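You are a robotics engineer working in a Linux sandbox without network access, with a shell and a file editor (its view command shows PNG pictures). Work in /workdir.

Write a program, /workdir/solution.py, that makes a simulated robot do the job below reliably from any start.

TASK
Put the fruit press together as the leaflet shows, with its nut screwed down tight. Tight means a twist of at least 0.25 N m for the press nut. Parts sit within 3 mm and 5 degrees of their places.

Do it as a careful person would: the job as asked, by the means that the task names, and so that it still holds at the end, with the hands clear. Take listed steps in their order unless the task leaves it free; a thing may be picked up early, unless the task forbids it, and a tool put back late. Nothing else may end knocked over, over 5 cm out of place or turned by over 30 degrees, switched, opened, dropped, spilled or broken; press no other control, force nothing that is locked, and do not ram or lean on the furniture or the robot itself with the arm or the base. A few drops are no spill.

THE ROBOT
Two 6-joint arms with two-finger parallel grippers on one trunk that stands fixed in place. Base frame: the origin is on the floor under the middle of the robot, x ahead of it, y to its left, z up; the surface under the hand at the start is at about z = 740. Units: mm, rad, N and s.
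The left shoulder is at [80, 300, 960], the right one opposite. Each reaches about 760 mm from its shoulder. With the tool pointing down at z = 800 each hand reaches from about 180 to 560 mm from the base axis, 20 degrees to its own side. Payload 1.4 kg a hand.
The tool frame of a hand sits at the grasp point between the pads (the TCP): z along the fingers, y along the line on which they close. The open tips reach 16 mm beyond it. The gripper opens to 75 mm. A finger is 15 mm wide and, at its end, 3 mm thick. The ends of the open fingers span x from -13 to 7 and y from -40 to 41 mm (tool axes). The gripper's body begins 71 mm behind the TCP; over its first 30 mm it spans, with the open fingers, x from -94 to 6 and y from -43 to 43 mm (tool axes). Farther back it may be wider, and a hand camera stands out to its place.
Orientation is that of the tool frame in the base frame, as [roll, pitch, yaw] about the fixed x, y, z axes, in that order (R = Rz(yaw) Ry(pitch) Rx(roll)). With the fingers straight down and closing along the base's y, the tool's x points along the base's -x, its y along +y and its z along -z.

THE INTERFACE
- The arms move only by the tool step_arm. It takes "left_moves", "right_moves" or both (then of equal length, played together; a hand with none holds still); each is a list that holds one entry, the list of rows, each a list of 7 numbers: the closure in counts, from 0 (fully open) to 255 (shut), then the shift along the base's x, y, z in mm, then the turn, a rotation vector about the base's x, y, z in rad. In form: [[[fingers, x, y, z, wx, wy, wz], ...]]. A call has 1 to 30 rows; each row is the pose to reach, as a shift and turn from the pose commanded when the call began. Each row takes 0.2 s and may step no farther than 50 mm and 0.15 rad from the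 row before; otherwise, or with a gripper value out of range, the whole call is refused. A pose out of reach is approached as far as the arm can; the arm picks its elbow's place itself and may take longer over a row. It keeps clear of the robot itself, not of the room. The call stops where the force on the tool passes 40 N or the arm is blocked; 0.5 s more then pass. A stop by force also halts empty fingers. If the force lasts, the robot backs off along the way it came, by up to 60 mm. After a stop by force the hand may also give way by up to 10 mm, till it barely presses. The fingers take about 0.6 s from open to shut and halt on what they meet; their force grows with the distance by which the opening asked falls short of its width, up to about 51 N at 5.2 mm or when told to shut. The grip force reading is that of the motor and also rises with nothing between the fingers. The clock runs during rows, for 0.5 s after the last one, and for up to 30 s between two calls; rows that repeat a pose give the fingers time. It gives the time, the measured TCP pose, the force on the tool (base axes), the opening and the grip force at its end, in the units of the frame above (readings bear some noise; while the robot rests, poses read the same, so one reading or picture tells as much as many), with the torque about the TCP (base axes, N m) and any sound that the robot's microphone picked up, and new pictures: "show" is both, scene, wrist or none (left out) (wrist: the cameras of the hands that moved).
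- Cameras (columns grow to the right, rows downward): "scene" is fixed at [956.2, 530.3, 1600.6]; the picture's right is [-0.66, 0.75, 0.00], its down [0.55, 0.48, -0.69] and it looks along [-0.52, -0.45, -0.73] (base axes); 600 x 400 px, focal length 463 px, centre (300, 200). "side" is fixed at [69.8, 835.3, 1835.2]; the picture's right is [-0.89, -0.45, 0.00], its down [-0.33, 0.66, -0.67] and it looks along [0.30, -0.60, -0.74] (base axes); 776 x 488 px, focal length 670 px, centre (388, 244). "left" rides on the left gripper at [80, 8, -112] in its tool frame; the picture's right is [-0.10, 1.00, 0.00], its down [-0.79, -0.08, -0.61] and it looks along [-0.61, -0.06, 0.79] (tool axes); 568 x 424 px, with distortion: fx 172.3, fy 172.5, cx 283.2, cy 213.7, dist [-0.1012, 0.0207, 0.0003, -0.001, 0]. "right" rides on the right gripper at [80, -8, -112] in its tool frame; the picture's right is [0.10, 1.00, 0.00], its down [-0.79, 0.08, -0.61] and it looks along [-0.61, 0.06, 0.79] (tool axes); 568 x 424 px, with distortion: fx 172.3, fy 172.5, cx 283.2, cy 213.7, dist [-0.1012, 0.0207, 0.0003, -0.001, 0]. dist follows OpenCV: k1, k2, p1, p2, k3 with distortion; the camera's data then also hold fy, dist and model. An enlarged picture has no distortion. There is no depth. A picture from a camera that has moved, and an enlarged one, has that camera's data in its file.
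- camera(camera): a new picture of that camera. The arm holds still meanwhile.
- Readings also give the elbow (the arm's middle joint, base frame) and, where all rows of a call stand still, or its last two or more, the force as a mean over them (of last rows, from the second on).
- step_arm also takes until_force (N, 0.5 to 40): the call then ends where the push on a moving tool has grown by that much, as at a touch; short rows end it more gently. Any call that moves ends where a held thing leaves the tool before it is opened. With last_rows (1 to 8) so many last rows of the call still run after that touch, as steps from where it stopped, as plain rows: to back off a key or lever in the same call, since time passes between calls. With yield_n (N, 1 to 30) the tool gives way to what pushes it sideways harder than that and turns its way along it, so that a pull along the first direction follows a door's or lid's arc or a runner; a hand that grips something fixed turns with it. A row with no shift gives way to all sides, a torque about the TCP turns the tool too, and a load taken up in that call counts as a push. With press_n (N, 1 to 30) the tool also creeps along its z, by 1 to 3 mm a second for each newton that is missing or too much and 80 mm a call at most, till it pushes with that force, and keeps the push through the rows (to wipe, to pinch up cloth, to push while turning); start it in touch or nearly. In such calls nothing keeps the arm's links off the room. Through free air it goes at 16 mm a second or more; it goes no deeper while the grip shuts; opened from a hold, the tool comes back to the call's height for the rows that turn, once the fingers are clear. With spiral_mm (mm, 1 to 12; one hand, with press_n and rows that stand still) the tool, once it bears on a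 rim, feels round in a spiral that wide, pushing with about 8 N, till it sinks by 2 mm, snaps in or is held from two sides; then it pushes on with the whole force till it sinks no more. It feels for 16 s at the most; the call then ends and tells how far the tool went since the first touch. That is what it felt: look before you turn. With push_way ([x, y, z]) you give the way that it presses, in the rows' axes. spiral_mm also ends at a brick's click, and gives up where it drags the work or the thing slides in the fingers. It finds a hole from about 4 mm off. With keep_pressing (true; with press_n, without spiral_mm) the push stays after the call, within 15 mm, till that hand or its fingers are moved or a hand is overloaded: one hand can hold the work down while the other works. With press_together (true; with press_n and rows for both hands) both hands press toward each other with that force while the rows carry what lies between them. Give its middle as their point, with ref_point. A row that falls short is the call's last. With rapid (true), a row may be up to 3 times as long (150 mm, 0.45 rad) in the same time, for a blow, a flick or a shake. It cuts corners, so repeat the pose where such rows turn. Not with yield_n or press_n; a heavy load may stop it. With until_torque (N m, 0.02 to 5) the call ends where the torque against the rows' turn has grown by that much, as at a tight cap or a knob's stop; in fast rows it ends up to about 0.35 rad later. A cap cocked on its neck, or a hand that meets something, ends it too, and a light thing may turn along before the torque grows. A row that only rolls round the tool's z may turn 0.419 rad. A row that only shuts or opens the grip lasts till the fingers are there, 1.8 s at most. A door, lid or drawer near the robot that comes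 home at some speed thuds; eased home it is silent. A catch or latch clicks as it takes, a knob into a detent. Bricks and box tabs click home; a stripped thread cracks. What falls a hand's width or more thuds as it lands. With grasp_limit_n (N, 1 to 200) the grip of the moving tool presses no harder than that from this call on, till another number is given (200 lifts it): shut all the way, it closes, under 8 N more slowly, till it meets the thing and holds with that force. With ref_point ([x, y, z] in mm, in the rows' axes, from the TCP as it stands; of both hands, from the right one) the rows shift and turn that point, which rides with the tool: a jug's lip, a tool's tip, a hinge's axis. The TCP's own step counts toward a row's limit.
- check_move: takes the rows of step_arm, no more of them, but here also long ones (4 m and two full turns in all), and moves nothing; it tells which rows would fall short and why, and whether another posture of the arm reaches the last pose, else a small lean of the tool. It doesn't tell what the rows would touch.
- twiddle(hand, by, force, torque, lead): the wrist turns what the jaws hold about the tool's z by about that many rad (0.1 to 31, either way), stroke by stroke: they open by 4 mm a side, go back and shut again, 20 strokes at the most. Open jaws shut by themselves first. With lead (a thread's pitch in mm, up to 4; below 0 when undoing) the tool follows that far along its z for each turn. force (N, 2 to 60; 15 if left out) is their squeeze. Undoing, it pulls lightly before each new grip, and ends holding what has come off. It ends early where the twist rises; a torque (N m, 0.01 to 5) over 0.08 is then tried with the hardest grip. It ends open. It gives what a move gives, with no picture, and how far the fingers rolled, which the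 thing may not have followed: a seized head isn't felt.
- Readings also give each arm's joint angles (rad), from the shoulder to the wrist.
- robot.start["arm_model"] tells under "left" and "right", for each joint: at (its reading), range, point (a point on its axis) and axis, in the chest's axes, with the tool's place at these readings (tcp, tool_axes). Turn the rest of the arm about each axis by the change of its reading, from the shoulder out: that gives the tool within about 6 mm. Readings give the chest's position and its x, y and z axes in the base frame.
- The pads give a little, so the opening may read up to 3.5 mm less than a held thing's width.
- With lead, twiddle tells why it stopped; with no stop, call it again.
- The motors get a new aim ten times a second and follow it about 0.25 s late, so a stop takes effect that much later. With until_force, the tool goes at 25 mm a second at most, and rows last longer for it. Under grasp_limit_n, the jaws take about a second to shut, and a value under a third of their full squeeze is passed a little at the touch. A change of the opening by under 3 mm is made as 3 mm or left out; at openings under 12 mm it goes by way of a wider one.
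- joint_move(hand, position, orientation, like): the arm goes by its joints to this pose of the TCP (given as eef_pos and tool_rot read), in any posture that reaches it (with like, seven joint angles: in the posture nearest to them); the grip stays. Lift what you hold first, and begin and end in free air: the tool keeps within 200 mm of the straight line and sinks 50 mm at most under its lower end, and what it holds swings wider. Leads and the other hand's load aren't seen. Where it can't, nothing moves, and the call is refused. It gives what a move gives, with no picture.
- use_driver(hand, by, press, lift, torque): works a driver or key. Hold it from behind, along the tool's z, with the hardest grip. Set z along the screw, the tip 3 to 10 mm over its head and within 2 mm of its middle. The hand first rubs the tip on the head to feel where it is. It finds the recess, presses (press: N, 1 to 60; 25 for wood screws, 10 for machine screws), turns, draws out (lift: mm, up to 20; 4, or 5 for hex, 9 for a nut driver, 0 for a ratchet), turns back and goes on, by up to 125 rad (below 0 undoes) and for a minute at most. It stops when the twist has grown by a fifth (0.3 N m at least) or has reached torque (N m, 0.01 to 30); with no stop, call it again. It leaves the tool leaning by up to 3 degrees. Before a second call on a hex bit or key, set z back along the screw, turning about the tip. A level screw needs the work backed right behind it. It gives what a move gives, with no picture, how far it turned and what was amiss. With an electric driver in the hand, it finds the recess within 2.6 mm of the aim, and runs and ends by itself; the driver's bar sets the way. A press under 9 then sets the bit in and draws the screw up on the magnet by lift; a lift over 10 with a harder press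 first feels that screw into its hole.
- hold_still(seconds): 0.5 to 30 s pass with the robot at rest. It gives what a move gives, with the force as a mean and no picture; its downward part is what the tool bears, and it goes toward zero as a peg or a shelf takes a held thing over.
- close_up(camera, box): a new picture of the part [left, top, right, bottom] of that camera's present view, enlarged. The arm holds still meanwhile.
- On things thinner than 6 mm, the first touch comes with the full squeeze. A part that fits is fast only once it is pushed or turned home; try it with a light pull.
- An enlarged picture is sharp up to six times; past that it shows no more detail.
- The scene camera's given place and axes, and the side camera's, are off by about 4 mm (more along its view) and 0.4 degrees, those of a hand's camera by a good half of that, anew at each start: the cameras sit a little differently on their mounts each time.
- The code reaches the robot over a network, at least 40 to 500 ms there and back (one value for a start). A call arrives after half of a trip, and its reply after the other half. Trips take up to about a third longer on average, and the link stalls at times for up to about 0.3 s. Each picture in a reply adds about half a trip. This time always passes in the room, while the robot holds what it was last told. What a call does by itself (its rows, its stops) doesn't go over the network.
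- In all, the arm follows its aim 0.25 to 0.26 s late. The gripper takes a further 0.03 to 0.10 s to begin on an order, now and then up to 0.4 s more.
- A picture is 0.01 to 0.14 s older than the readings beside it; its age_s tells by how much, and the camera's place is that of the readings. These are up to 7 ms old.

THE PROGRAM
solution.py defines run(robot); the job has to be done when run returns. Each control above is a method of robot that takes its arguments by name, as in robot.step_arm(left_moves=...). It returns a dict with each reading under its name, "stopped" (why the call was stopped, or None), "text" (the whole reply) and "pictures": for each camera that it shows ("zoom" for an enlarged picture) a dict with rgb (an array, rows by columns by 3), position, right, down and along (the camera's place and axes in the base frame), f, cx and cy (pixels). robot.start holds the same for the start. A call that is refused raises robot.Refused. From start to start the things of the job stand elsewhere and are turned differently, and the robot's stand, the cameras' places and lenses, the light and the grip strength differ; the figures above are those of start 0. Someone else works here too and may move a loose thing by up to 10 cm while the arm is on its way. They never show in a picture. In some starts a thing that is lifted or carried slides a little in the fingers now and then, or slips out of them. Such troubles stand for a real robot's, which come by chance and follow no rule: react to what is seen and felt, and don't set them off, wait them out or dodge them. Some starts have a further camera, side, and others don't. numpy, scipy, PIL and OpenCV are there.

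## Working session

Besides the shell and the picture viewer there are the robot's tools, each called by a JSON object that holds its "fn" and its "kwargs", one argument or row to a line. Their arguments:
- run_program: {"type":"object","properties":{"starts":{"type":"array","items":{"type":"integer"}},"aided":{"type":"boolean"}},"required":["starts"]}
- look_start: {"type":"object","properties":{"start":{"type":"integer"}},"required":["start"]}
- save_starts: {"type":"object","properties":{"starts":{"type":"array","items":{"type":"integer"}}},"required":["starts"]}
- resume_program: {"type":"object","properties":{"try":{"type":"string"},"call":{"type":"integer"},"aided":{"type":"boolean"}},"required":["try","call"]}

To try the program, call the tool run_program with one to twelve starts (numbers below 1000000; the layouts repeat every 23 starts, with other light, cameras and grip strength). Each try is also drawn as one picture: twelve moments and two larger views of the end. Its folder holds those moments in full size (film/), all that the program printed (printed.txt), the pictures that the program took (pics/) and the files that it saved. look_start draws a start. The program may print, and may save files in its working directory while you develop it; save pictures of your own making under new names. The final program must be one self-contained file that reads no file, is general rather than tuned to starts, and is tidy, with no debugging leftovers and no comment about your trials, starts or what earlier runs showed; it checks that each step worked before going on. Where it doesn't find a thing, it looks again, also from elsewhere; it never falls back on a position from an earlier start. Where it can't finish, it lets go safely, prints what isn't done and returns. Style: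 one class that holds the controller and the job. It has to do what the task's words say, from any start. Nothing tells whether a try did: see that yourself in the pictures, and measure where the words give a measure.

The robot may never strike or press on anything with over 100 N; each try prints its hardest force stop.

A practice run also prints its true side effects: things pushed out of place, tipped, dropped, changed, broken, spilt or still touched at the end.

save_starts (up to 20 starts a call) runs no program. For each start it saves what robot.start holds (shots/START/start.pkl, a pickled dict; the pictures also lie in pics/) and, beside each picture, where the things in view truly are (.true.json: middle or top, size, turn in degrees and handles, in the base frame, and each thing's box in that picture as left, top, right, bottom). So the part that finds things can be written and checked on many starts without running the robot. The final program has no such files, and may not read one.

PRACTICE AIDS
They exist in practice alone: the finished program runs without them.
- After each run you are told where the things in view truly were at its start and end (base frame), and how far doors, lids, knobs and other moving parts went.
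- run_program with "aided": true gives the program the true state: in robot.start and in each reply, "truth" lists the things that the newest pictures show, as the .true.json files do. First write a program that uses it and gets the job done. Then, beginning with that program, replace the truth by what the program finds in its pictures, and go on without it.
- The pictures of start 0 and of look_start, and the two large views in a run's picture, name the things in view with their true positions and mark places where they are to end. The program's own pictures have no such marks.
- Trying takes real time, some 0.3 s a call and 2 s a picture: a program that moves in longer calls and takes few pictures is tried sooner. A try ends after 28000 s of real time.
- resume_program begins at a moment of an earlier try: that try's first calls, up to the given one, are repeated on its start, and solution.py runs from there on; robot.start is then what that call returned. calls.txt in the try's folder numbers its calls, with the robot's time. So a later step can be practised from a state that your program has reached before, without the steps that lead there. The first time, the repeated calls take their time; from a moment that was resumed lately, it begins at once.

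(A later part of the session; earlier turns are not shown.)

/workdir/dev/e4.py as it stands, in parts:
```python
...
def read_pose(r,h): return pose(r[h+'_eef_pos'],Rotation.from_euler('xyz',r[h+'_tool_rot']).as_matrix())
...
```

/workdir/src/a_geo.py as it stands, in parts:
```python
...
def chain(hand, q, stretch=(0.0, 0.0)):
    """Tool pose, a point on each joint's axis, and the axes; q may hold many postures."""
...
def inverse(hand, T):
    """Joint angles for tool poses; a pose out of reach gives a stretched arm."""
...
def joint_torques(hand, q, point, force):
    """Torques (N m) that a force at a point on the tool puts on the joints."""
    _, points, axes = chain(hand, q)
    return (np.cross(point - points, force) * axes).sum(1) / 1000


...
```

```bash
cd /workdir && cat dev/calib.py dev/load2.py dev/tools.py dev/u9.py dev/e4.py dev/mont.py; cat dev/u2.py dev/u8.py
```

```text
class Cal:
    def __init__(s,press):
        s.errors=np.r_[press,np.zeros(6),ARM_TYPICAL,ARM_TYPICAL]
        s.cov=np.diag(np.r_[30,30,.1,[4]*3,[.005]*3,ARM_SPREAD,ARM_SPREAD]**2); s.at={h:np.zeros(3) for h in SIDE}
    def press(s,e=None):
        e=s.errors if e is None else e; return standing(e[0],e[1],BENCH_Z,e[2])
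    def view(s,r):
        v=new_view(r['pic']); v.hand=h=r['hand']; v.given=v.camera
        if h:
            T=read_pose(r['r'],h); v.q=inverse(h,T)[0]; v.aim=inverse(h,r['cmd'][h])[0]; v.seat=inv(T)@v.given; v.load=0
            rho=np.exp(-np.linalg.norm(T[:3,3]-s.at[h])/100); s.at[h]=T[:3,3]; i=np.arange(69)[ARM[h]][REST]
            s.errors[i]*=rho; s.cov[i]*=rho; s.cov[:,i]*=rho; s.cov[i,i]+=(1-rho**2)*ARM_SPREAD[REST]**2
        v.camera=s.camera(v,s.errors); return v
    def tool(s,v,e): return true_tool(v.hand,v.q,v.aim,v.load,e[ARM[v.hand]])
    def camera(s,v,e):
        if not v.hand: return twist(v.given,e[SCENE])
        x=e[ARM[v.hand]][SEAT]; return s.tool(v,e)@v.seat@pose(x[:3],rot(x[3:]))
    def learn(s,v,shape,place,others=[],least=.45):
        def seen(e): return v.camera@inv(s.camera(v,e))@place(e)
        def slopes(e):
            here=seen(e); J=np.zeros((6,69))
            for i in np.r_[PRESS,ARM[v.hand] if v.hand else SCENE]: J[:,i]=offset(seen(e+1e-5*np.eye(69)[i]),here)/1e-5
            return here,J,J@s.cov@J.T+doubt(.15,.15,.0005,.0005)
        here,J,S=slopes(s.errors); f=fit([v],shape,here,S,others); f.miss=offset(f.pose,here); f.chi=f.miss@np.linalg.solve(S,f.miss)
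        if f.support<least: return f
        e=s.errors
        for k in range(3):
            if k: here,J,S=slopes(e)
            e=s.errors+s.cov@J.T@np.linalg.solve(S,offset(f.pose,here)+J@(e-s.errors))
        K=J@s.cov; s.cov=s.cov-K.T@f.information@np.linalg.solve(np.eye(6)+S@f.information,K); s.cov=(s.cov+s.cov.T)/2
        s.errors=e; v.camera=s.camera(v,e); return f
import pickle, time, sys, os, json, glob
from PIL import Image
for _f in ('src/a_geo','src/b_solid','src/c_parts','src/d_vision','dev/dims','dev/tools'): exec(compile(open(f'/workdir/{_f}.py').read(),f'/workdir/{_f}.py','exec'))
np.set_printoptions(precision=2,suppress=True,linewidth=190)
def save(ims,name='pics/a.png',cols=2):
    h=max(i.shape[0] for i in ims); w=max(i.shape[1] for i in ims); rows=(len(ims)+cols-1)//cols
    W=np.zeros((h*rows,w*cols,3),np.uint8)
    for k,i in enumerate(ims): W[(k//cols)*h:(k//cols)*h+i.shape[0],(k%cols)*w:(k%cols)*w+i.shape[1]]=i
    Image.fromarray(W).save('/workdir/'+name)
def read_pose(r,h): return pose(r[h+'_eef_pos'],Rotation.from_euler('xyz',r[h+'_tool_rot']).as_matrix())
def draw(view,items,others=[],k=1.0,gamma=0.7,text=''):
    im=(255*(view.rgb/255)**gamma).astype(np.uint8); im=cv2.resize(im,None,fx=k,fy=k,interpolation=cv2.INTER_CUBIC)
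    for i,(shape,T) in enumerate(items):
        E=visible_edges(view,shape,T,others+items[:i]+items[i+1:])
        if len(E.uv)==0: continue
        w_=nearest_peaks(*edge_peaks(view,E,4),np.zeros(len(E.uv)),1.2)[1]
        for uv,w,g in zip(E.uv,E.way,w_):
            p=(uv+0.5)*k-0.5; t=w[::-1]*[1,-1]*1.0
            cv2.line(im,tuple(np.rint((p-t)*16).astype(int)),tuple(np.rint((p+t)*16).astype(int)),(0,255,255) if g>.4 else (255,0,255),1,cv2.LINE_AA,4)
    cv2.putText(im,text,(3,14),0,.5,(255,255,0))
    return im
def shape_ba(make,D,obs,free,sched=((8,3),(6,2),(5,1.5),(4,1.2),(4,1.2),(4,1.2)),dsig=2.0):
    """obs: dict(view,T,prior,cov,others,[arg]); every obs has its own free pose"""
    D=dict(D); D0=dict(D); n=len(free)
    for span,sig in sched:
        cache={}; H=np.eye(n)/dsig**2; b=-np.array([D[k]-D0[k] for k in free])/dsig**2; back=[]
        for o in obs:
            arg=o.get('arg',())
            if arg not in cache: cache[arg]=make(D,*arg),[make({**D,k:D[k]+1e-4},*arg) for k in free]
            S,Sd=cache[arg]; v=o['view']; T=o['T']; E=visible_edges(v,S,T,o['others'])
            if len(E.uv)<5: o['w']=0; continue
            tgt,w=nearest_peaks(*edge_peaks(v,E,span),np.zeros(len(E.uv)),sig)
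            Jp=np.einsum('na,nak->nk',E.way,pixel_motion(v,apply(T,E.local),T[:3,3])); gl=Jp[:,:3]@T[:3,:3]; eye=apply(inv(T),v.camera[:3,3]); Js=[]
            m0=marks_from(S,eye)[0]
            for s2 in Sd:
                m=marks_from(s2,eye)[0]; dj=((m[E.index,0]-E.local)*gl).sum(1)/1e-4 if len(m)==len(m0) else np.zeros(len(gl))
                Js.append(dj*(np.abs(dj).max()<300))
            Js=np.array(Js).T; W=w/sig**2/4; L=np.linalg.inv(o['cov'])
            A=Jp.T@(Jp*W[:,None])+L; B=Jp.T@(Js*W[:,None]); c=Jp.T@(W*tgt)-L@offset(T,o['prior']); Ai=np.linalg.inv(A)
            H+=Js.T@(Js*W[:,None])-B.T@Ai@B; b+=Js.T@(W*tgt)-B.T@Ai@c; back.append((o,Ai,B,c)); o['w']=w.mean(); o['rms']=np.sqrt((w*tgt**2).sum()/w.sum())
        x=np.linalg.solve(H,b)
        for i,k in enumerate(free): D[k]+=x[i]
        for o,Ai,B,c in back: o['T']=twist(o['T'],Ai@(c-B@x))
    sd=np.sqrt(np.diag(np.linalg.inv(H)))
    print('n',len(back),'w %.2f rms %.2f'%(np.mean([b[0]['w'] for b in back]),np.mean([b[0]['rms'] for b in back])),', '.join(f'{k}={D[k]:.2f}({s:.2f})' for k,s in zip(free,sd)),flush=True)
    return D
exec(open('/workdir/dev/load2.py').read())
def room(q): return np.minimum(q-JOINT_LOW,JOINT_HIGH-q).min(-1)
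def rate(h,T,widths,obst,lifts):
    q=inverse(h,T); r=room(q)
    for l in lifts: r=np.minimum(r,room(inverse(h,shifted(T,l))))
    c=np.full(len(T),-99.)
    for w in np.unique(widths):
        i=np.nonzero((r>.03)&(widths==w))[0]
        if len(i):
            B=gripper_balls(w); c[i]=clearance(np.einsum('nab,kb->nka',T[i,:3,:3],B[:,:3])+T[i,None,:3,3],B[:,3],obst)
    return r,c
for s in map(int,sys.argv[1].split(',')):
    th=json.load(open(f'shots/{s}/pics/000_scene.true.json'))['things']
    def truth(name): return [standing(*t['centre'][:2],t['foot_top_z'][0],np.radians(t['yaw'])) for t in th if t['name']==name]
    B={5:standing(445,370,740,.785),11:standing(445,370,740,.785),2:standing(570,50,740,0)}.get(s,standing(520,-50,740,0))
    W=[[BASE,B]]+[[STAVE,T] for T in truth('oak stave')]+[[PLATE,T@standing(yaw=np.pi/2)@standing(-29.5)] for T in truth('half plate')]+[[BLOCK,T] for T in truth('press block')]+[[HOOP,T] for T in truth('steel hoop')]+[[COLLAR,T] for T in truth('thrust collar')]
    st=truth('oak stave'); W+=[[RACK,shifted(st[i],[0,0,-8])] for i in (2,7)]+[[NUT,B@standing(-125,400,0,1.57)],[STRAINER,B@standing(-90,260,8,.2)]]
    done=[]; print('start',s)
    for name,K,place in STEPS:
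        G,wd,cost=grips_on(K); best=[]; t=time.time()
        for w in W:
            if w[0] is not K or any(w is d for d in done): continue
            obst=[(k.solid,T) for k,T in (x for x in W if x is not w)]
            for h in SIDE:
                def side(T0,turns,extra,lifts):
                    T=np.concatenate([T0@standing(yaw=2*np.pi*k/turns)@G for k in range(turns)]); r,c=rate(h,T,np.tile(wd+extra,turns),obst,lifts)
                    sc=np.where((r>.03)&(c>-3),np.minimum(r/.2,1)+np.minimum(c/4,1),-99).reshape(turns,-1); k=sc.argmax(0); n=np.arange(len(G))
                    return sc.max(0),r.reshape(turns,-1)[k,n],c.reshape(turns,-1)[k,n]
                a=side(w[1],K.turns,12,[[0,0,30]]); b=side(B@place,K.turns if K is not NUT else 24,5,[[0,0,K.approach[0][1]]]); tot=a[0]+b[0]-cost; i=tot.argmax()
                best.append((tot[i],w,h,np.degrees(np.arctan2(-G[i,2,0],-G[i,2,2])),apply(G[i],PAD),wd[i],a[1][i],a[2][i],b[1][i],b[2][i],a[0].max(),b[0].max()))
        x=max(best,key=lambda b:b[0]); done.append(x[1]); 
        if x[0]<3.3 or len(sys.argv)>2: print('  %-10s %.2f'%(name,x[0]),x[2],x[1][1][:2,3].round(),'lean %.0f'%x[3],x[4].round(),x[5],'pick room %.2f clr %.1f place room %.2f clr %.1f  best %.1f %.1f'%x[6:],'%.1fs'%(time.time()-t))
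        x[1][1]=B@place
import pickle
def read_pose(r,h): return pose(r[h+'_eef_pos'],Rotation.from_euler('xyz',r[h+'_tool_rot']).as_matrix())
def run(robot):
    log=open('log.txt','w'); rng=np.random.default_rng(1); data=[]; cmd={}
    def go(qs,tag):
        kw={}
        for h in SIDE:
            C=cmd[h]; kw[h+'_moves']=[[[0,*map(float,offset(forward(h,q),C))] for q in qs[h]]]; cmd[h]=forward(h,qs[h][-1])
        r=robot.step_arm(**kw)
        for h in SIDE: data.append((tag,h,np.array(qs[h]),inverse(h,read_pose(r,h))[0],r[h+'_joint angles'],r['clock']))
        return r
    for P,yaw,lean in(((540,130,960),-.3,.55),((470,140,930),.5,.3)):
        q0={}
        for h,s in SIDE.items():
            T=pose([P[0],P[1]*s,P[2]],about(2,yaw*s)@about(1,-lean)@DOWNWARD); q0[h]=inverse(h,T)[0]
            r=robot.joint_move(hand=h,position=[float(x) for x in T[:3,3]],orientation=[float(x) for x in Rotation.from_matrix(T[:3,:3]).as_euler('xyz')]); cmd[h]=T
            print(r['text'],np.degrees(inverse(h,read_pose(r,h))[0]-q0[h]),file=log)
        last=dict(q0)
        for n in (1,2,4,8):
            for i in range(22):
                to={h:q0[h]+np.radians(rng.uniform(-1.6,1.6,6)) for h in SIDE}
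                r=go({h:[last[h]+(to[h]-last[h])*(k+1)/n for k in range(n)] for h in SIDE},f'ramp{n}'); last=to
                if i%6==0: go({h:[to[h]]*3 for h in SIDE},'stay')
        for tag,prof in(('back',[1.3,1.3,.7,.3,0]),('dither',[1.2,-1,.8,-.6,.4,-.2,0]),('slowdither',[1.1,1.1,-.8,-.8,.55,.55,-.3,-.3,0])):
            for i in range(12):
                to={h:q0[h]+np.radians(rng.uniform(-.5,.5,6)) for h in SIDE}
                go({h:[to[h]-np.radians(a)*np.array([.6,1,1,-1,.8,.8]) for a in prof] for h in SIDE},tag)
        print(r['text'],file=log)
    pickle.dump(data,open('data.pkl','wb'))
import sys
from PIL import Image, ImageDraw
def mont(files,out,cols=3,w=600,gamma=1.0):
    import os; files=[f for f in files if os.path.exists(f)]
    ims=[Image.open(f).convert('RGB') for f in files]
    ims=[im.resize((w,int(im.height*w/im.width)),Image.LANCZOS) for im in ims]
    h=max(i.height for i in ims); rows=(len(ims)+cols-1)//cols
    W=Image.new('RGB',(w*cols,h*rows))
    for i,(im,f) in enumerate(zip(ims,files)):
        if gamma!=1: im=im.point(lambda v:255*(v/255)**gamma)
        ImageDraw.Draw(im).text((3,3),f[-34:],fill=(255,255,0))
        W.paste(im,((i%cols)*w,(i//cols)*h))
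    W.save(out)
if __name__=='__main__':
    a=sys.argv
    mont(a[5:],a[1],int(a[2]),int(a[3]),float(a[4]))
exec(open('/workdir/dev/load2.py').read()); exec(open('/workdir/dev/calib.py').read())
D=DIM['base']
S=mk_base(D); out={}
for s in (0,3,12):
    C=Cal([525,-55,.03]); rec=pickle.load(open(f'runs/004_start{s}/rec.pkl','rb')); rec5=pickle.load(open(f'runs/005_start{s}/rec.pkl','rb'))
    for r in rec+[r for r in rec5 if r['name'][:5] in('pocke','spout')]:
        if 'grip' in r['name'] or 'wide' in r['name'] or 'side' in r['name']: continue
        t=time.time(); v=C.view(r); f=C.learn(v,S,C.press)
        if s==3 or f.support<.55 or f.chi>20: print(s,r['name'],'sup %.2f n %d chi %.1f'%(f.support,f.count,f.chi),f.miss[:3],np.degrees(f.miss[3:]),'%.2fs'%(time.time()-t))
    print(s,C.errors[:3],C.errors[SCENE])
    for h in SIDE:
        e=C.errors[ARM[h]]; sd=np.sqrt(np.diag(C.cov))[ARM[h]]; print(h,np.degrees(e[:13]),e[13:21],sd[13:21])
    views={}
    for r in rec5:
        if 'side' in r['name']: continue
        v=C.view(r); v.r=r['r']; views[r['name']]=v
        if v.hand: v.tool=C.tool(v,C.errors)
    out[s]=views,C.press()
pickle.dump(out,open('/tmp/v5.pkl','wb'))
exec(open('/workdir/dev/load2.py').read()); exec(open('/workdir/dev/calib.py').read())
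S=mk_base(DIM['base']); s=12
C=Cal([525,-55,.03])
for r in pickle.load(open(f'runs/004_start{s}/rec.pkl','rb')):
    if 'grip' in r['name'] or 'wide' in r['name'] or 'side' in r['name']: continue
    v=C.view(r); C.learn(v,S,C.press)
rec={r['name']:r for r in pickle.load(open('runs/006_start12/rec.pkl','rb'))}
ims=[]
for name,axis,rng,k in(('front255',1,(-75,75,-125,25),3.4),('sideA255',0,(-120,30,-125,25),3.4),('front0',1,(-75,75,-125,25),3.4),('frontwide',1,(-150,150,-275,25),1.7),('sideAwide',0,(-170,130,-275,25),1.7),('sideB0',0,(-120,30,-125,25),3.4)):
    r=rec[name]; v=C.view(r); q=inverse('left',read_pose(r['r'],'left'))[0]; T=true_tool('left',q,inverse('left',r['cmd']['left'])[0],0,C.errors[ARM['left']],0)
    print(name,apply(inv(T),v.camera[:3,3]))
    a,z=np.meshgrid(np.arange(rng[0],rng[1],1/k),np.arange(rng[2],rng[3],1/k)); P=np.zeros(a.shape+(3,)); P[...,axis]=a; P[...,2]=z
    if axis==1: P[...,0]=-20
    im=sample(v.rgb,project(v,apply(T,P))[0]); im=(255*(im/255)**.5).astype(np.uint8)[:510,:510].copy()
    st=20 if k>2 else 40
    for x in range(-160,160,st):
        for y in range(-280,30,st):
            c=(int((x-rng[0])*k),int((y-rng[2])*k)); cv2.circle(im,c,1,(255,0,0) if x==0 or y==0 else (0,255,255),-1)
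        cv2.putText(im,str(x),(int((x-rng[0])*k)-10,10),0,.35,(255,255,0))
    for y in range(-280,30,st): cv2.putText(im,str(y),(0,int((y-rng[2])*k)+3),0,.35,(255,255,0))
    ims.append(im)
save(ims,'pics/c2_i.png',3)
```

View /workdir/start0/pics/000_scene.png

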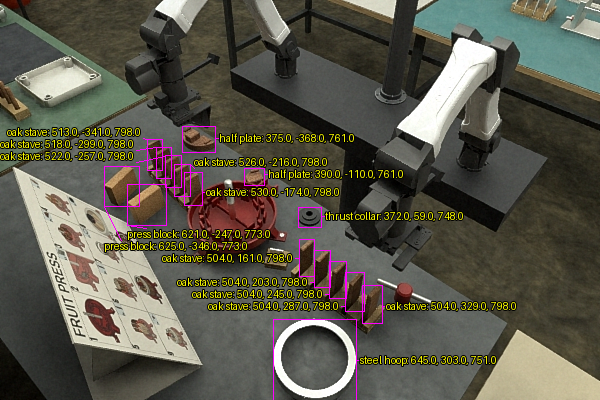

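View /workdir/start0/pics/000_side.png

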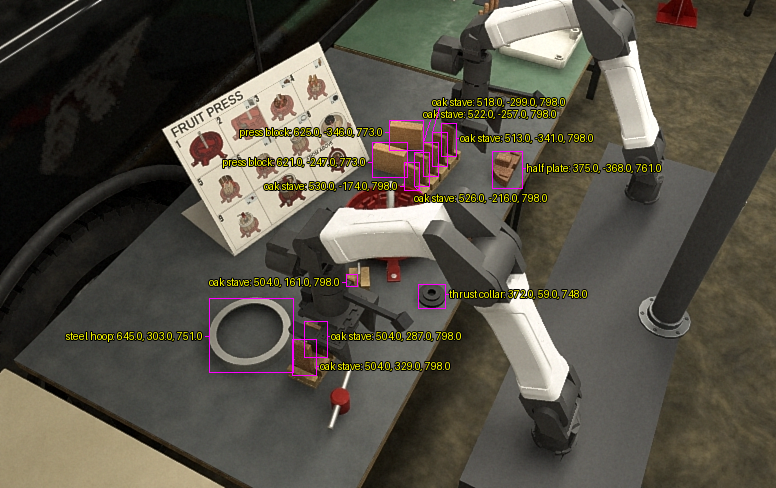

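```bash
cd /workdir && ls -t pics | head -60; ls runs/002_start0 runs/002_start0/pics runs/005_start0/pics | head -90; cat shots/0/pics/000_scene.true.json | head -c 1500
```

```text
c2_i.png
c2_h.png
c2_g.png
fit_fing.png
fit_strainer.png
fit_holder.png
fit_nut.png
fit_hoop.png
fit_collar.png
fit_rack.png
fit_stave.png
fit_block.png
fit_plate.png
c2_f.png
c2_e.png
c2_d.png
c2_c.png
c2_b.png
c2_a.png
m5.png
m4.png
m3.png
m2.png
m1.png
runs/002_start0:
base_scene.png
calls.txt
film
film.png
hoop_scene.png
leaf_scene.png
leaf_side.png
leaf_side1.png
leaf_side2.png
leaf_side3.png
leaf_side4.png
parts_scene.png
pics
printed.txt
rack_scene.png
solution.py

runs/002_start0/pics:
000_left.json
000_left.png
000_right.json
000_right.png
000_scene.json
000_scene.png
000_side.json
000_side.png
001_zoom.json
001_zoom.png
002_zoom.json
002_zoom.png
003_zoom.json
003_zoom.png
004_zoom.json
004_zoom.png
005_zoom.json
005_zoom.png
006_zoom.json
006_zoom.png
007_zoom.json
007_zoom.png
009_zoom.json
009_zoom.png
010_zoom.json
010_zoom.png
011_zoom.json
011_zoom.png

runs/005_start0/pics:
000_left.json
000_left.png
000_right.json
000_right.png
000_scene.json
000_scene.png
000_side.json
000_side.png
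004_zoom.json
004_zoom.png
005_zoom.json
005_zoom.png
006_zoom.json
006_zoom.png
007_zoom.json
007_zoom.png
011_zoom.json
011_zoom.png
015_zoom.json
015_zoom.png
019_zoom.json
019_zoom.png
022_zoom.json
022_zoom.png
026_zoom.json
026_zoom.png
030_zoom.json
030_zoom.png
034_zoom.json
034_zoom.png
038_zoom.json
038_zoom.png
042_zoom.json
042_zoom.png
046_zoom.json
046_zoom.png
050_zoom.json
050_zoom.png
054_zoom.json
054_zoom.png
058_zoom.json
{"time_s": 0.0, "things": [{"name": "oak stave", "centre": [504.0, 329.0, 798.0], "size": [10.0, 33.0, 100.0], "yaw": -90.0, "tilt": 0, "foot_top_z": [748.0, 848.0], "box": [362, 285, 382, 323]}, {"name": "oak stave", "centre": [504.0, 287.0, 798.0], "size": [10.0, 33.0, 100.0], "yaw": -90.0, "tilt": 0, "foot_top_z": [748.0, 848.0], "box": [345, 272, 364, 311]}, {"name": "oak stave", "centre": [504.0, 245.0, 798.0], "size": [10.0, 33.0, 100.0], "yaw": -90.0, "tilt": 0, "foot_top_z": [748.0, 848.0], "box": [329, 261, 346, 298]}, {"name": "oak stave", "centre": [504.0, 203.0, 798.0], "size": [10.0, 33.0, 100.0], "yaw": -90.0, "tilt": 0, "foot_top_z": [748.0, 848.0], "box": [314, 250, 330, 287]}, {"name": "oak stave", "centre": [504.0, 161.0, 798.0], "size": [10.0, 33.0, 100.0], "yaw": -90.0, "tilt": 0, "foot_top_z": [748.0, 848.0], "box": [299, 239, 314, 276]}, {"name": "oak stave", "centre": [530.0, -174.0, 798.0], "size": [10.0, 33.0, 100.0], "yaw": -96.0, "tilt": 0, "foot_top_z": [748.0, 848.0], "box": [184, 172, 202, 205]}, {"name": "oak stave", "centre": [526.0, -216.0, 798.0], "size": [10.0, 33.0, 100.0], "yaw": -96.0, "tilt": 0, "foot_top_z": [748.0, 848.0], "box": [174, 164, 190, 196]}, {"name": "oak stave", "centre": [522.0, -257.0, 798.0], "size": [10.0, 33.0, 100.0], "yaw": -96.0, "tilt": 0, "foot_top_z": [748.0, 848.0], "box":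 [165, 155, 181, 187]}, {"name": "oak stave", "centre": [518.0, -299.0, 798.0], "size": [10.0, 33.0, 100.0], "yaw": -96.0, "tilt": 0, "foot_to
```

```bash
cd /workdir && python dev/mont.py pics/c3_leaf.png 2 780 0.9 runs/002_start0/leaf_side1.png runs/002_start0/leaf_side2.png runs/002_start0/leaf_side3.png runs/002_start0/leaf_side4.png; python - <<'E'
import pickle
r=pickle.load(open('/workdir/runs/005_start0/rec.pkl','rb'))
print([x['name'] for x in r])
r=pickle.load(open('/workdir/runs/004_start0/rec.pkl','rb'))
print([x['name'] for x in r])
E
cat dev/e2.py dev/exp_base.py
```

```text
['scene_strainer', 'scene_nut', 'side_strainer', 'side_nut', 'pocket1', 'pocket2', 'pocket3', 'spout0', 'spout1', 'spout2', 'spout3', 'plate0', 'plate1', 'plate2', 'plate3', 'block3', 'rack1', 'rack2', 'rack3', 'stave0', 'stave1', 'strainer1', 'strainer2', 'strainer3', 'nut0', 'nut1', 'nut2', 'nut3', 'collar0', 'collar1', 'collar2', 'collar3', 'hoop0', 'hoop1', 'hoop2', 'left_fing0', 'left_scene_hand0', 'left_side_hand0', 'left_fing120', 'left_fing200', 'left_fing255', 'left_scene_hand255', 'left_side_hand255', 'right_fing0', 'right_scene_hand0', 'right_side_hand0', 'right_fing120', 'right_fing200', 'right_fing255', 'right_scene_hand255', 'right_side_hand255']
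['scene_base', 'side_base', 'right_00', 'right_wide0', 'right_grip0', 'right_01', 'right_wide1', 'right_grip1', 'right_02', 'right_grip2', 'right_03', 'right_04', 'right_05', 'right_06', 'right_07', 'right_08', 'right_09', 'right_10', 'right_11', 'right_12', 'right_13', 'right_14', 'right_15', 'left_00', 'left_wide0', 'left_grip0', 'left_01', 'left_wide1', 'left_grip1', 'left_02', 'left_grip2', 'left_03', 'left_04', 'left_05', 'left_06', 'left_07', 'left_08', 'left_09', 'left_10', 'left_11', 'left_12', 'left_13', 'left_14', 'left_15']
def run(robot):
    D=Dev(robot); T=robot.start['truth']; k=int([t for t in T if t['name']=='steel hoop'][0]['centre'][0])
    B={645:(518,-51),687:(521,-48),660:(520,-49)}[k]; B=np.array([*B,800.])
    px={645:[(277,256),(403,293)],687:[(393,220),(446,229)],660:[(391,229),(450,222)]}[k]
    p=robot.start['pictures']['scene']
    def back(u,v,z):
        d=p['along']+(u-p['cx'])/p['f']*p['right']+(v-p['cy'])/p['f']*p['down']; return p['position']+d*(z-p['position'][2])/d[2]
    strainer,nut=back(*px[0],765),back(*px[1],758); D.say(strainer,nut)
    park={h:pose([250,SIGN[h]*500,1000],tool_R(SIGN[h]*0.7,0.2)) for h in SIGN}
    for h in SIGN: D.line(h,park[h])
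    for cam in('scene','side'):
        D.zoom(cam,strainer,100,cam+'_strainer'); D.zoom(cam,nut,100,cam+'_nut')
    def look(h,X,size,name,views,zmin):
        az=np.arctan2(X[1]-300*SIGN[h],X[0]-60)
        for i,(dy,lean,ang) in enumerate(views):
            R=tool_R(az+dy,lean); d=R@np.array([-np.sin(ang),0,np.cos(ang)])
            for dist in range(90,500,5):
                c=X-d*dist; P=c-R@np.array([80,8*SIGN[h],-112])
                if P[2]>zmin and c[2]>zmin: break
            if not ok(h,pose(P,R)): D.say('skip',name,i); continue
            D.jmove(h,pose(P+[0,0,15],R)); D.line(h,pose(P,R)); D.zoom(h,X,size,f'{name}{i}')
    def C(name,i=0): return np.array([t for t in T if t['name']==name][i]['centre'])
    V=[(0,0.2,0.0),(0.9,0.4,0.25),(-0.9,0.4,0.25),(0,0.7,0.2)]
    h='right'
    look(h,B+[-15,-60,0],50,'pocket',V,925); look(h,B+[-115,0,0],50,'spout',V,925)
    look(h,C('half plate',1),130,'plate',V,875); look(h,C('press block',0),130,'block',V,880); look(h,C('oak stave',7),230,'rack',V,885)
    look(h,C('oak stave',7)+[0,0,20],70,'stave',V[1:3],885)
    # hysteresis
    T0=pose([470,-110,950],tool_R(0.6,0.5)); D.jmove(h,T0); q0=ik(h,T0)[0]
    for a in [*np.arange(0,1.6,.15),*np.arange(1.5,-1.6,-.15),*np.arange(-1.5,1.6,.3)]:
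        D.rows(h,[fk(h,q0+np.radians(a)*np.array([.6,1,-1,1,1,1]))]); D.say('%.2f'%a,np.round(np.degrees(ik(h,D.now(h))[0]-q0)/[.6,1,-1,1,1,1],2),D.r[h+'_ft_force'])
    D.jmove(h,park[h])
    h='left'
    look(h,strainer,70,'strainer',V,885); look(h,nut,130,'nut',V,875); look(h,C('thrust collar'),80,'collar',V,880); look(h,C('steel hoop'),200,'hoop',[(0,.6,0.1),(0,1.0,0.3),(.7,.6,.3)],885)
    for h in SIGN:
        D.jmove(h,pose([400,SIGN[h]*480,900],tool_R(SIGN[h]*0.7,0.0)))
        for g in (0,120,200,255):
            D.grip[h]=g; D.rows(h,[D.cmd[h]]*2); D.say(g,D.r[h+'_opening'],D.r[h+'_grasp_force'])
            D.zoom(h,apply(D.now(h),[-10,0,-15]),130,f'{h}_fing{g}')
            if g in(0,255):
                for cam in('scene','side'): D.zoom(cam,apply(D.now(h),[-20,0,-60]),260,f'{h}_{cam}_hand{g}')
    D.dump()
import pickle, time, cv2
from PIL import Image
class Dev:
    def __init__(s, robot):
        s.robot=robot; s.r=robot.start; s.log=open('log.txt','w'); s.rec=[]
        s.cmd={h:read_pose(s.r,h) for h in SIGN}; s.grip={h:0 for h in SIGN}; s.t0=time.time()
    def say(s,*a): print(*a,file=s.log,flush=True)
    def now(s,h): return read_pose(s.r,h)
    def rows(s,h,Ts,**kw):
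        for i in range(0,len(Ts),30):
            C=s.cmd[h]; part=Ts[i:i+30]
            rows=[[int(s.grip[h]),*map(float,T[:3,3]-C[:3,3]),*map(float,rotvec(T[:3,:3]@C[:3,:3].T))] for T in part]
            s.r=s.robot.step_arm(**{h+'_moves':[rows]},**kw); s.cmd[h]=part[-1]
            if s.r['stopped']: s.say('STOP',s.r['text']); return False
        return True
    def steps(s,f,mm=35,rad=0.12):
        n=1
        while True:
            u=np.linspace(0,1,n+1); u=0.5*u+0.5*(3*u**2-2*u**3)
            Ts=[f(x) for x in u]
            if all(np.linalg.norm(a[:3,3]-b[:3,3])<=mm and np.linalg.norm(rotvec(a[:3,:3]@b[:3,:3].T))<=rad for a,b in zip(Ts,Ts[1:])): return Ts[1:]
            n+=1
    def line(s,h,T,mm=35,hold=0,**kw):
        C=s.cmd[h]; w=rotvec(T[:3,:3]@C[:3,:3].T)
        Ts=s.steps(lambda u:pose(C[:3,3]+u*(T[:3,3]-C[:3,3]),rot(u*w)@C[:3,:3]),mm)
        return s.rows(h,Ts+[T]*hold,**kw)
    def jmove(s,h,T,hold=0,**kw):
        a,b=ik(h,s.cmd[h])[0],ik(h,T)[0]
        return s.rows(h,s.steps(lambda u:fk(h,a+u*(b-a)))+[T]*hold,**kw)
    def keep(s,name,p,h=None):
        s.rec.append(dict(name=name,pic=p,hand=h,r={k:v for k,v in s.r.items() if k not in('pictures','arm_model')},cmd=dict(s.cmd)))
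        if p is not None: Image.fromarray(p['rgb']).save(name+'.png')
    def dump(s):
        pickle.dump(s.rec,open('rec.pkl','wb')); s.say('real',time.time()-s.t0)
    def proj(s,p,X):
        d=np.array(X)-p['position']; z=d@p['along']; x,y=d@p['right']/z,d@p['down']/z
        k=1
        if 'dist' in p and p['dist'] is not None: r2=x*x+y*y; k=1+p['dist'][0]*r2+p['dist'][1]*r2*r2
        return np.array([p['cx']+p['f']*x*k,p['cy']+p['f']*y*k]),z
    def zoom(s,cam,X,size,name):
        p=dict(s.robot.start['pictures'][cam]); H,W=p['rgb'].shape[:2]
        if cam in SIGN:
            D=s.now(cam)@inv(read_pose(s.robot.start,cam)); p['position']=apply(D,p['position'])
            for k in('right','down','along'): p[k]=D[:3,:3]@p[k]
        c,z=s.proj(p,X); hh=np.clip(size*p['f']/z/2,H/12,H/2); w=hh*W/H
        c[0]=np.clip(c[0],w,W-w); c[1]=np.clip(c[1],hh,H-hh)
        box=[float(c[0]-w),float(c[1]-hh),float(c[0]+w),float(c[1]+hh)]
        q=s.robot.close_up(camera=cam,box=box)['pictures']['zoom']; q['box']=box
        s.keep(name,q,cam if cam in SIGN else None); return q
    def shot(s,cam,name):
        q=s.robot.camera(camera=cam)['pictures'][cam]; s.keep(name,q,cam if cam in SIGN else None); return q
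def ok(h,T):
    q,sl=ik(h,T); return sl>6 and np.all(q>Q_LOW+.05) and np.all(q<Q_HIGH-.05)
```

View /workdir/pics/c3_leaf.png

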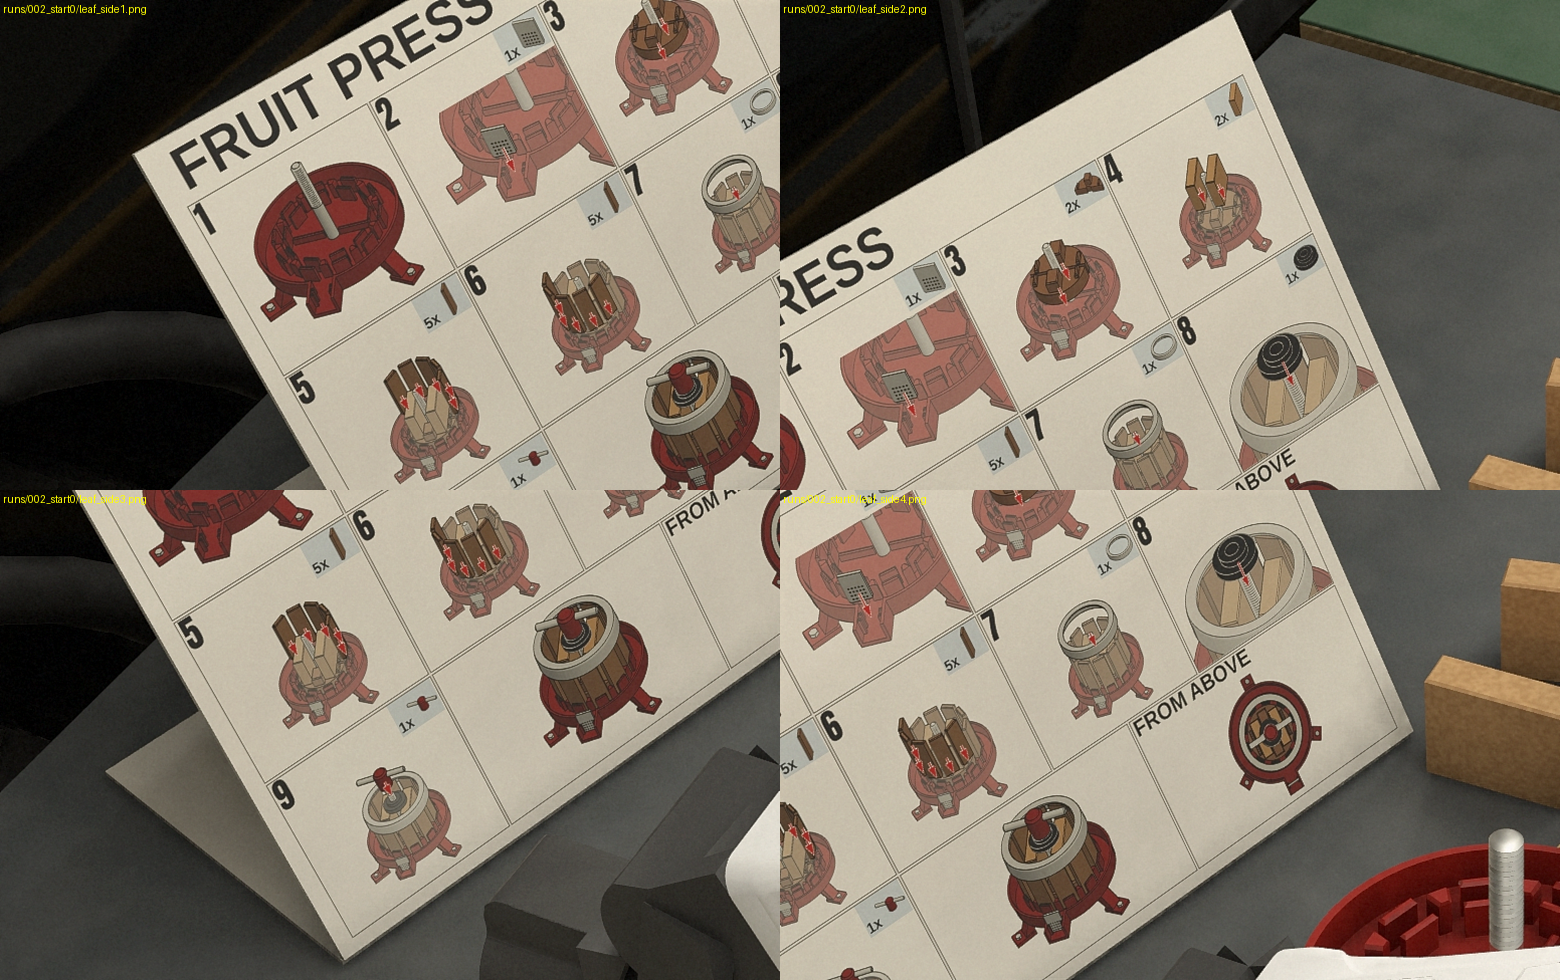

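```bash
cd /workdir && R=runs/005_start0; python dev/mont.py pics/c3_parts.png 4 395 0.7 $R/scene_strainer.png $R/scene_nut.png $R/spout1.png $R/pocket1.png $R/plate1.png $R/block3.png $R/rack1.png $R/strainer1.png $R/nut1.png $R/collar1.png $R/hoop1.png $R/left_fing120.png $R/left_scene_hand0.png $R/left_side_hand0.png runs/004_start0/right_wide0.png runs/004_start0/right_03.png
```

```text
(no output)
```

View /workdir/pics/c3_parts.png

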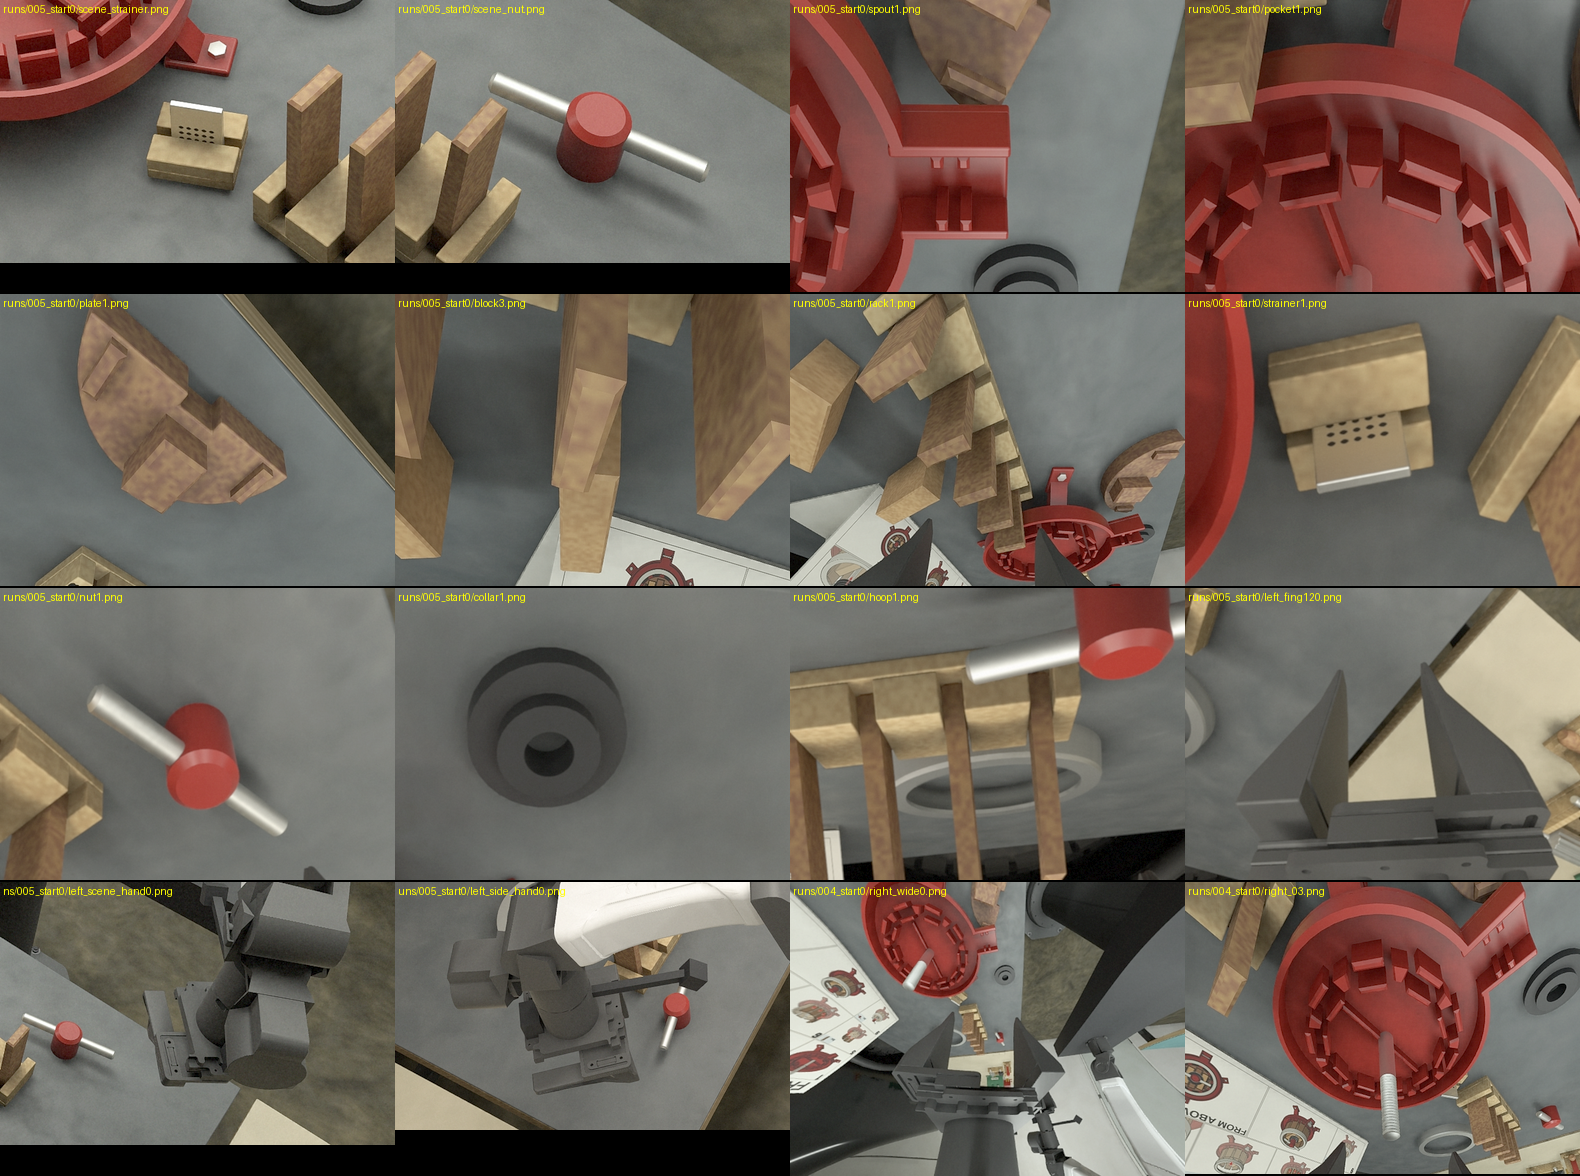

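```bash
cd /workdir && cat > dev/v1.py <<'E'
exec(open('/workdir/dev/load2.py').read())
X=[];Y=[]
for s in (0,3,12):
  for run in ('004','005'):
    for r in pickle.load(open(f'runs/{run}_start{s}/rec.pkl','rb')):
        h=r['hand']
        if not h: continue
        T=read_pose(r['r'],h); q=inverse(h,T); a=inverse(h,r['cmd'][h]); _,P,A=chain(h,q)
        tau=joint_torques(h,q,T[:3,3],np.array(r['r'][h+'_ft_force']))+A@np.array(r['r'][h+'_moment'])
        X.append(a-q);Y.append(tau)
X=np.array(X);Y=np.array(Y)
for j in range(6):
    k=np.polyfit(X[:,j],Y[:,j],1); print(j,k,np.corrcoef(X[:,j],Y[:,j])[0,1],np.degrees(X[:,j].std()),(Y[:,j]-np.polyval(k,X[:,j])).std())
for s in range(20):
    st=pickle.load(open(f'shots/{s}/start.pkl','rb')); p=st['pictures']['scene']
    th=json.load(open(f'shots/{s}/pics/000_scene.true.json'))['things']
    print(s,np.round(p['position']),round(p['f']),p['rgb'].shape[:2],'L',np.round(st['left_eef_pos']),'R',np.round(st['right_eef_pos']),len(th),[(t['name'][-5:],int(t['centre'][0]),int(t['centre'][1])) for t in th if t['name'] in('steel hoop','thrust collar')])
E
python dev/v1.py
```

```text
0 [-17.22   0.03] -0.23312170667126322 0.20886547432690755 0.2617961984819979
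1 [ 3.47 -0.09] 0.09304019778364392 0.6762620679718039 0.43817956360041815
2 [-36.82  -0.06] -0.5020366519909146 0.5701677040377473 0.6311459893066502
3 [24.    0.01] 0.3198120229722535 0.4447307004384509 0.5518340273006548
4 [2.34 0.01] 0.16335835688062378 0.37492190358416594 0.09231293534005416
5 [-4.36 -0.  ] -0.40051278876882634 0.3336410199960182 0.0580845767282293
0 [ 956.  530. 1601.] 463 (400, 600) L [399. 303. 885.] R [ 398. -300.  884.] 16 [(' hoop', 645, 303), ('ollar', 372, 59)]
1 [ 322. -661. 1637.] 435 (400, 600) L [393. 299. 890.] R [ 398. -299.  884.] 16 [(' hoop', 684, 297), ('ollar', 436, 129)]
2 [ 213. -862. 1804.] 550 (400, 600) L [398. 300. 885.] R [ 394. -301.  884.] 16 [(' hoop', 675, 291), ('ollar', 457, 53)]
3 [1140.  104. 1679.] 455 (400, 600) L [397. 301. 885.] R [ 398. -300.  884.] 16 [(' hoop', 687, 285), ('ollar', 380, 60)]
4 [  79. -750. 1946.] 550 (400, 600) L [396. 302. 885.] R [ 398. -301.  884.] 16 [(' hoop', 650, 260), ('ollar', 418, 121)]
5 [ 350. -534. 1622.] 550 (400, 600) L [186. 624. 878.] R [ 398. -300.  884.] 16 [(' hoop', 379, 684), ('ollar', 292, 318)]
6 [ 175. -608. 1600.] 436 (400, 600) L [398. 298. 886.] R [ 399. -299.  885.] 16 [(' hoop', 759, 242), ('ollar', 443, 75)]
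7 [ 236.  978. 1723.] 550 (400, 600) L [398. 301. 886.] R [ 398. -303.  884.] 16 [(' hoop', 751, 243), ('ollar', 420, 58)]
8 [ 235. -601. 1719.] 411 (400, 600) L [399. 303. 885.] R [ 396. -303.  884.] 16 [(' hoop', 741, 164), ('ollar', 379, -97)]
9 [ 933. -654. 1590.] 484 (400, 600) L [392. 301. 890.] R [ 399. -301.  884.] 16 [(' hoop', 637, 316), ('ollar', 401, 87)]
10 [ 209. -572. 1743.] 478 (400, 600) L [398. 299. 886.] R [ 328. -536.  887.] 16 [(' hoop', 699, 240), ('ollar', 400, 35)]
11 [ 349. -414. 1752.] 550 (400, 600) L [190. 626. 883.] R [ 397. -300.  884.] 16 [(' hoop', 335, 726), ('ollar', 271, 380)]
12 [1102.   68. 1715.] 472 (400, 600) L [398. 297. 886.] R [ 395. -300.  884.] 16 [(' hoop', 660, 284), ('ollar', 384, 94)]
13 [1025.  579. 1512.] 437 (400, 600) L [398. 297. 885.] R [ 397. -301.  885.] 16 [(' hoop', 738, 265), ('ollar', 373, 1)]
14 [1139.  496. 1563.] 442 (400, 600) L [399. 303. 886.] R [ 398. -303.  885.] 16 [(' hoop', 731, 331), ('ollar', 427, 177)]
15 [ 226. -558. 1758.] 364 (400, 600) L [399. 297. 884.] R [ 332. -537.  889.] 16 [(' hoop', 739, 265), ('ollar', 379, 125)]
16 [1080.  132. 1753.] 441 (400, 600) L [399. 300. 884.] R [ 398. -302.  884.] 16 [(' hoop', 711, 284), ('ollar', 398, 7)]
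17 [ 154. -558. 1754.] 490 (400, 600) L [397. 299. 885.] R [ 326. -538.  887.] 16 [(' hoop', 691, 266), ('ollar', 371, 115)]
18 [1124. -119. 1697.] 494 (400, 600) L [394. 300. 887.] R [ 399. -299.  885.] 16 [(' hoop', 681, 290), ('ollar', 398, 47)]
19 [ 872.  757. 1464.] 441 (400, 600) L [394. 298. 893.] R [ 332. -532.  887.] 16 [(' hoop', 713, 275), ('ollar', 382, 26)]
```

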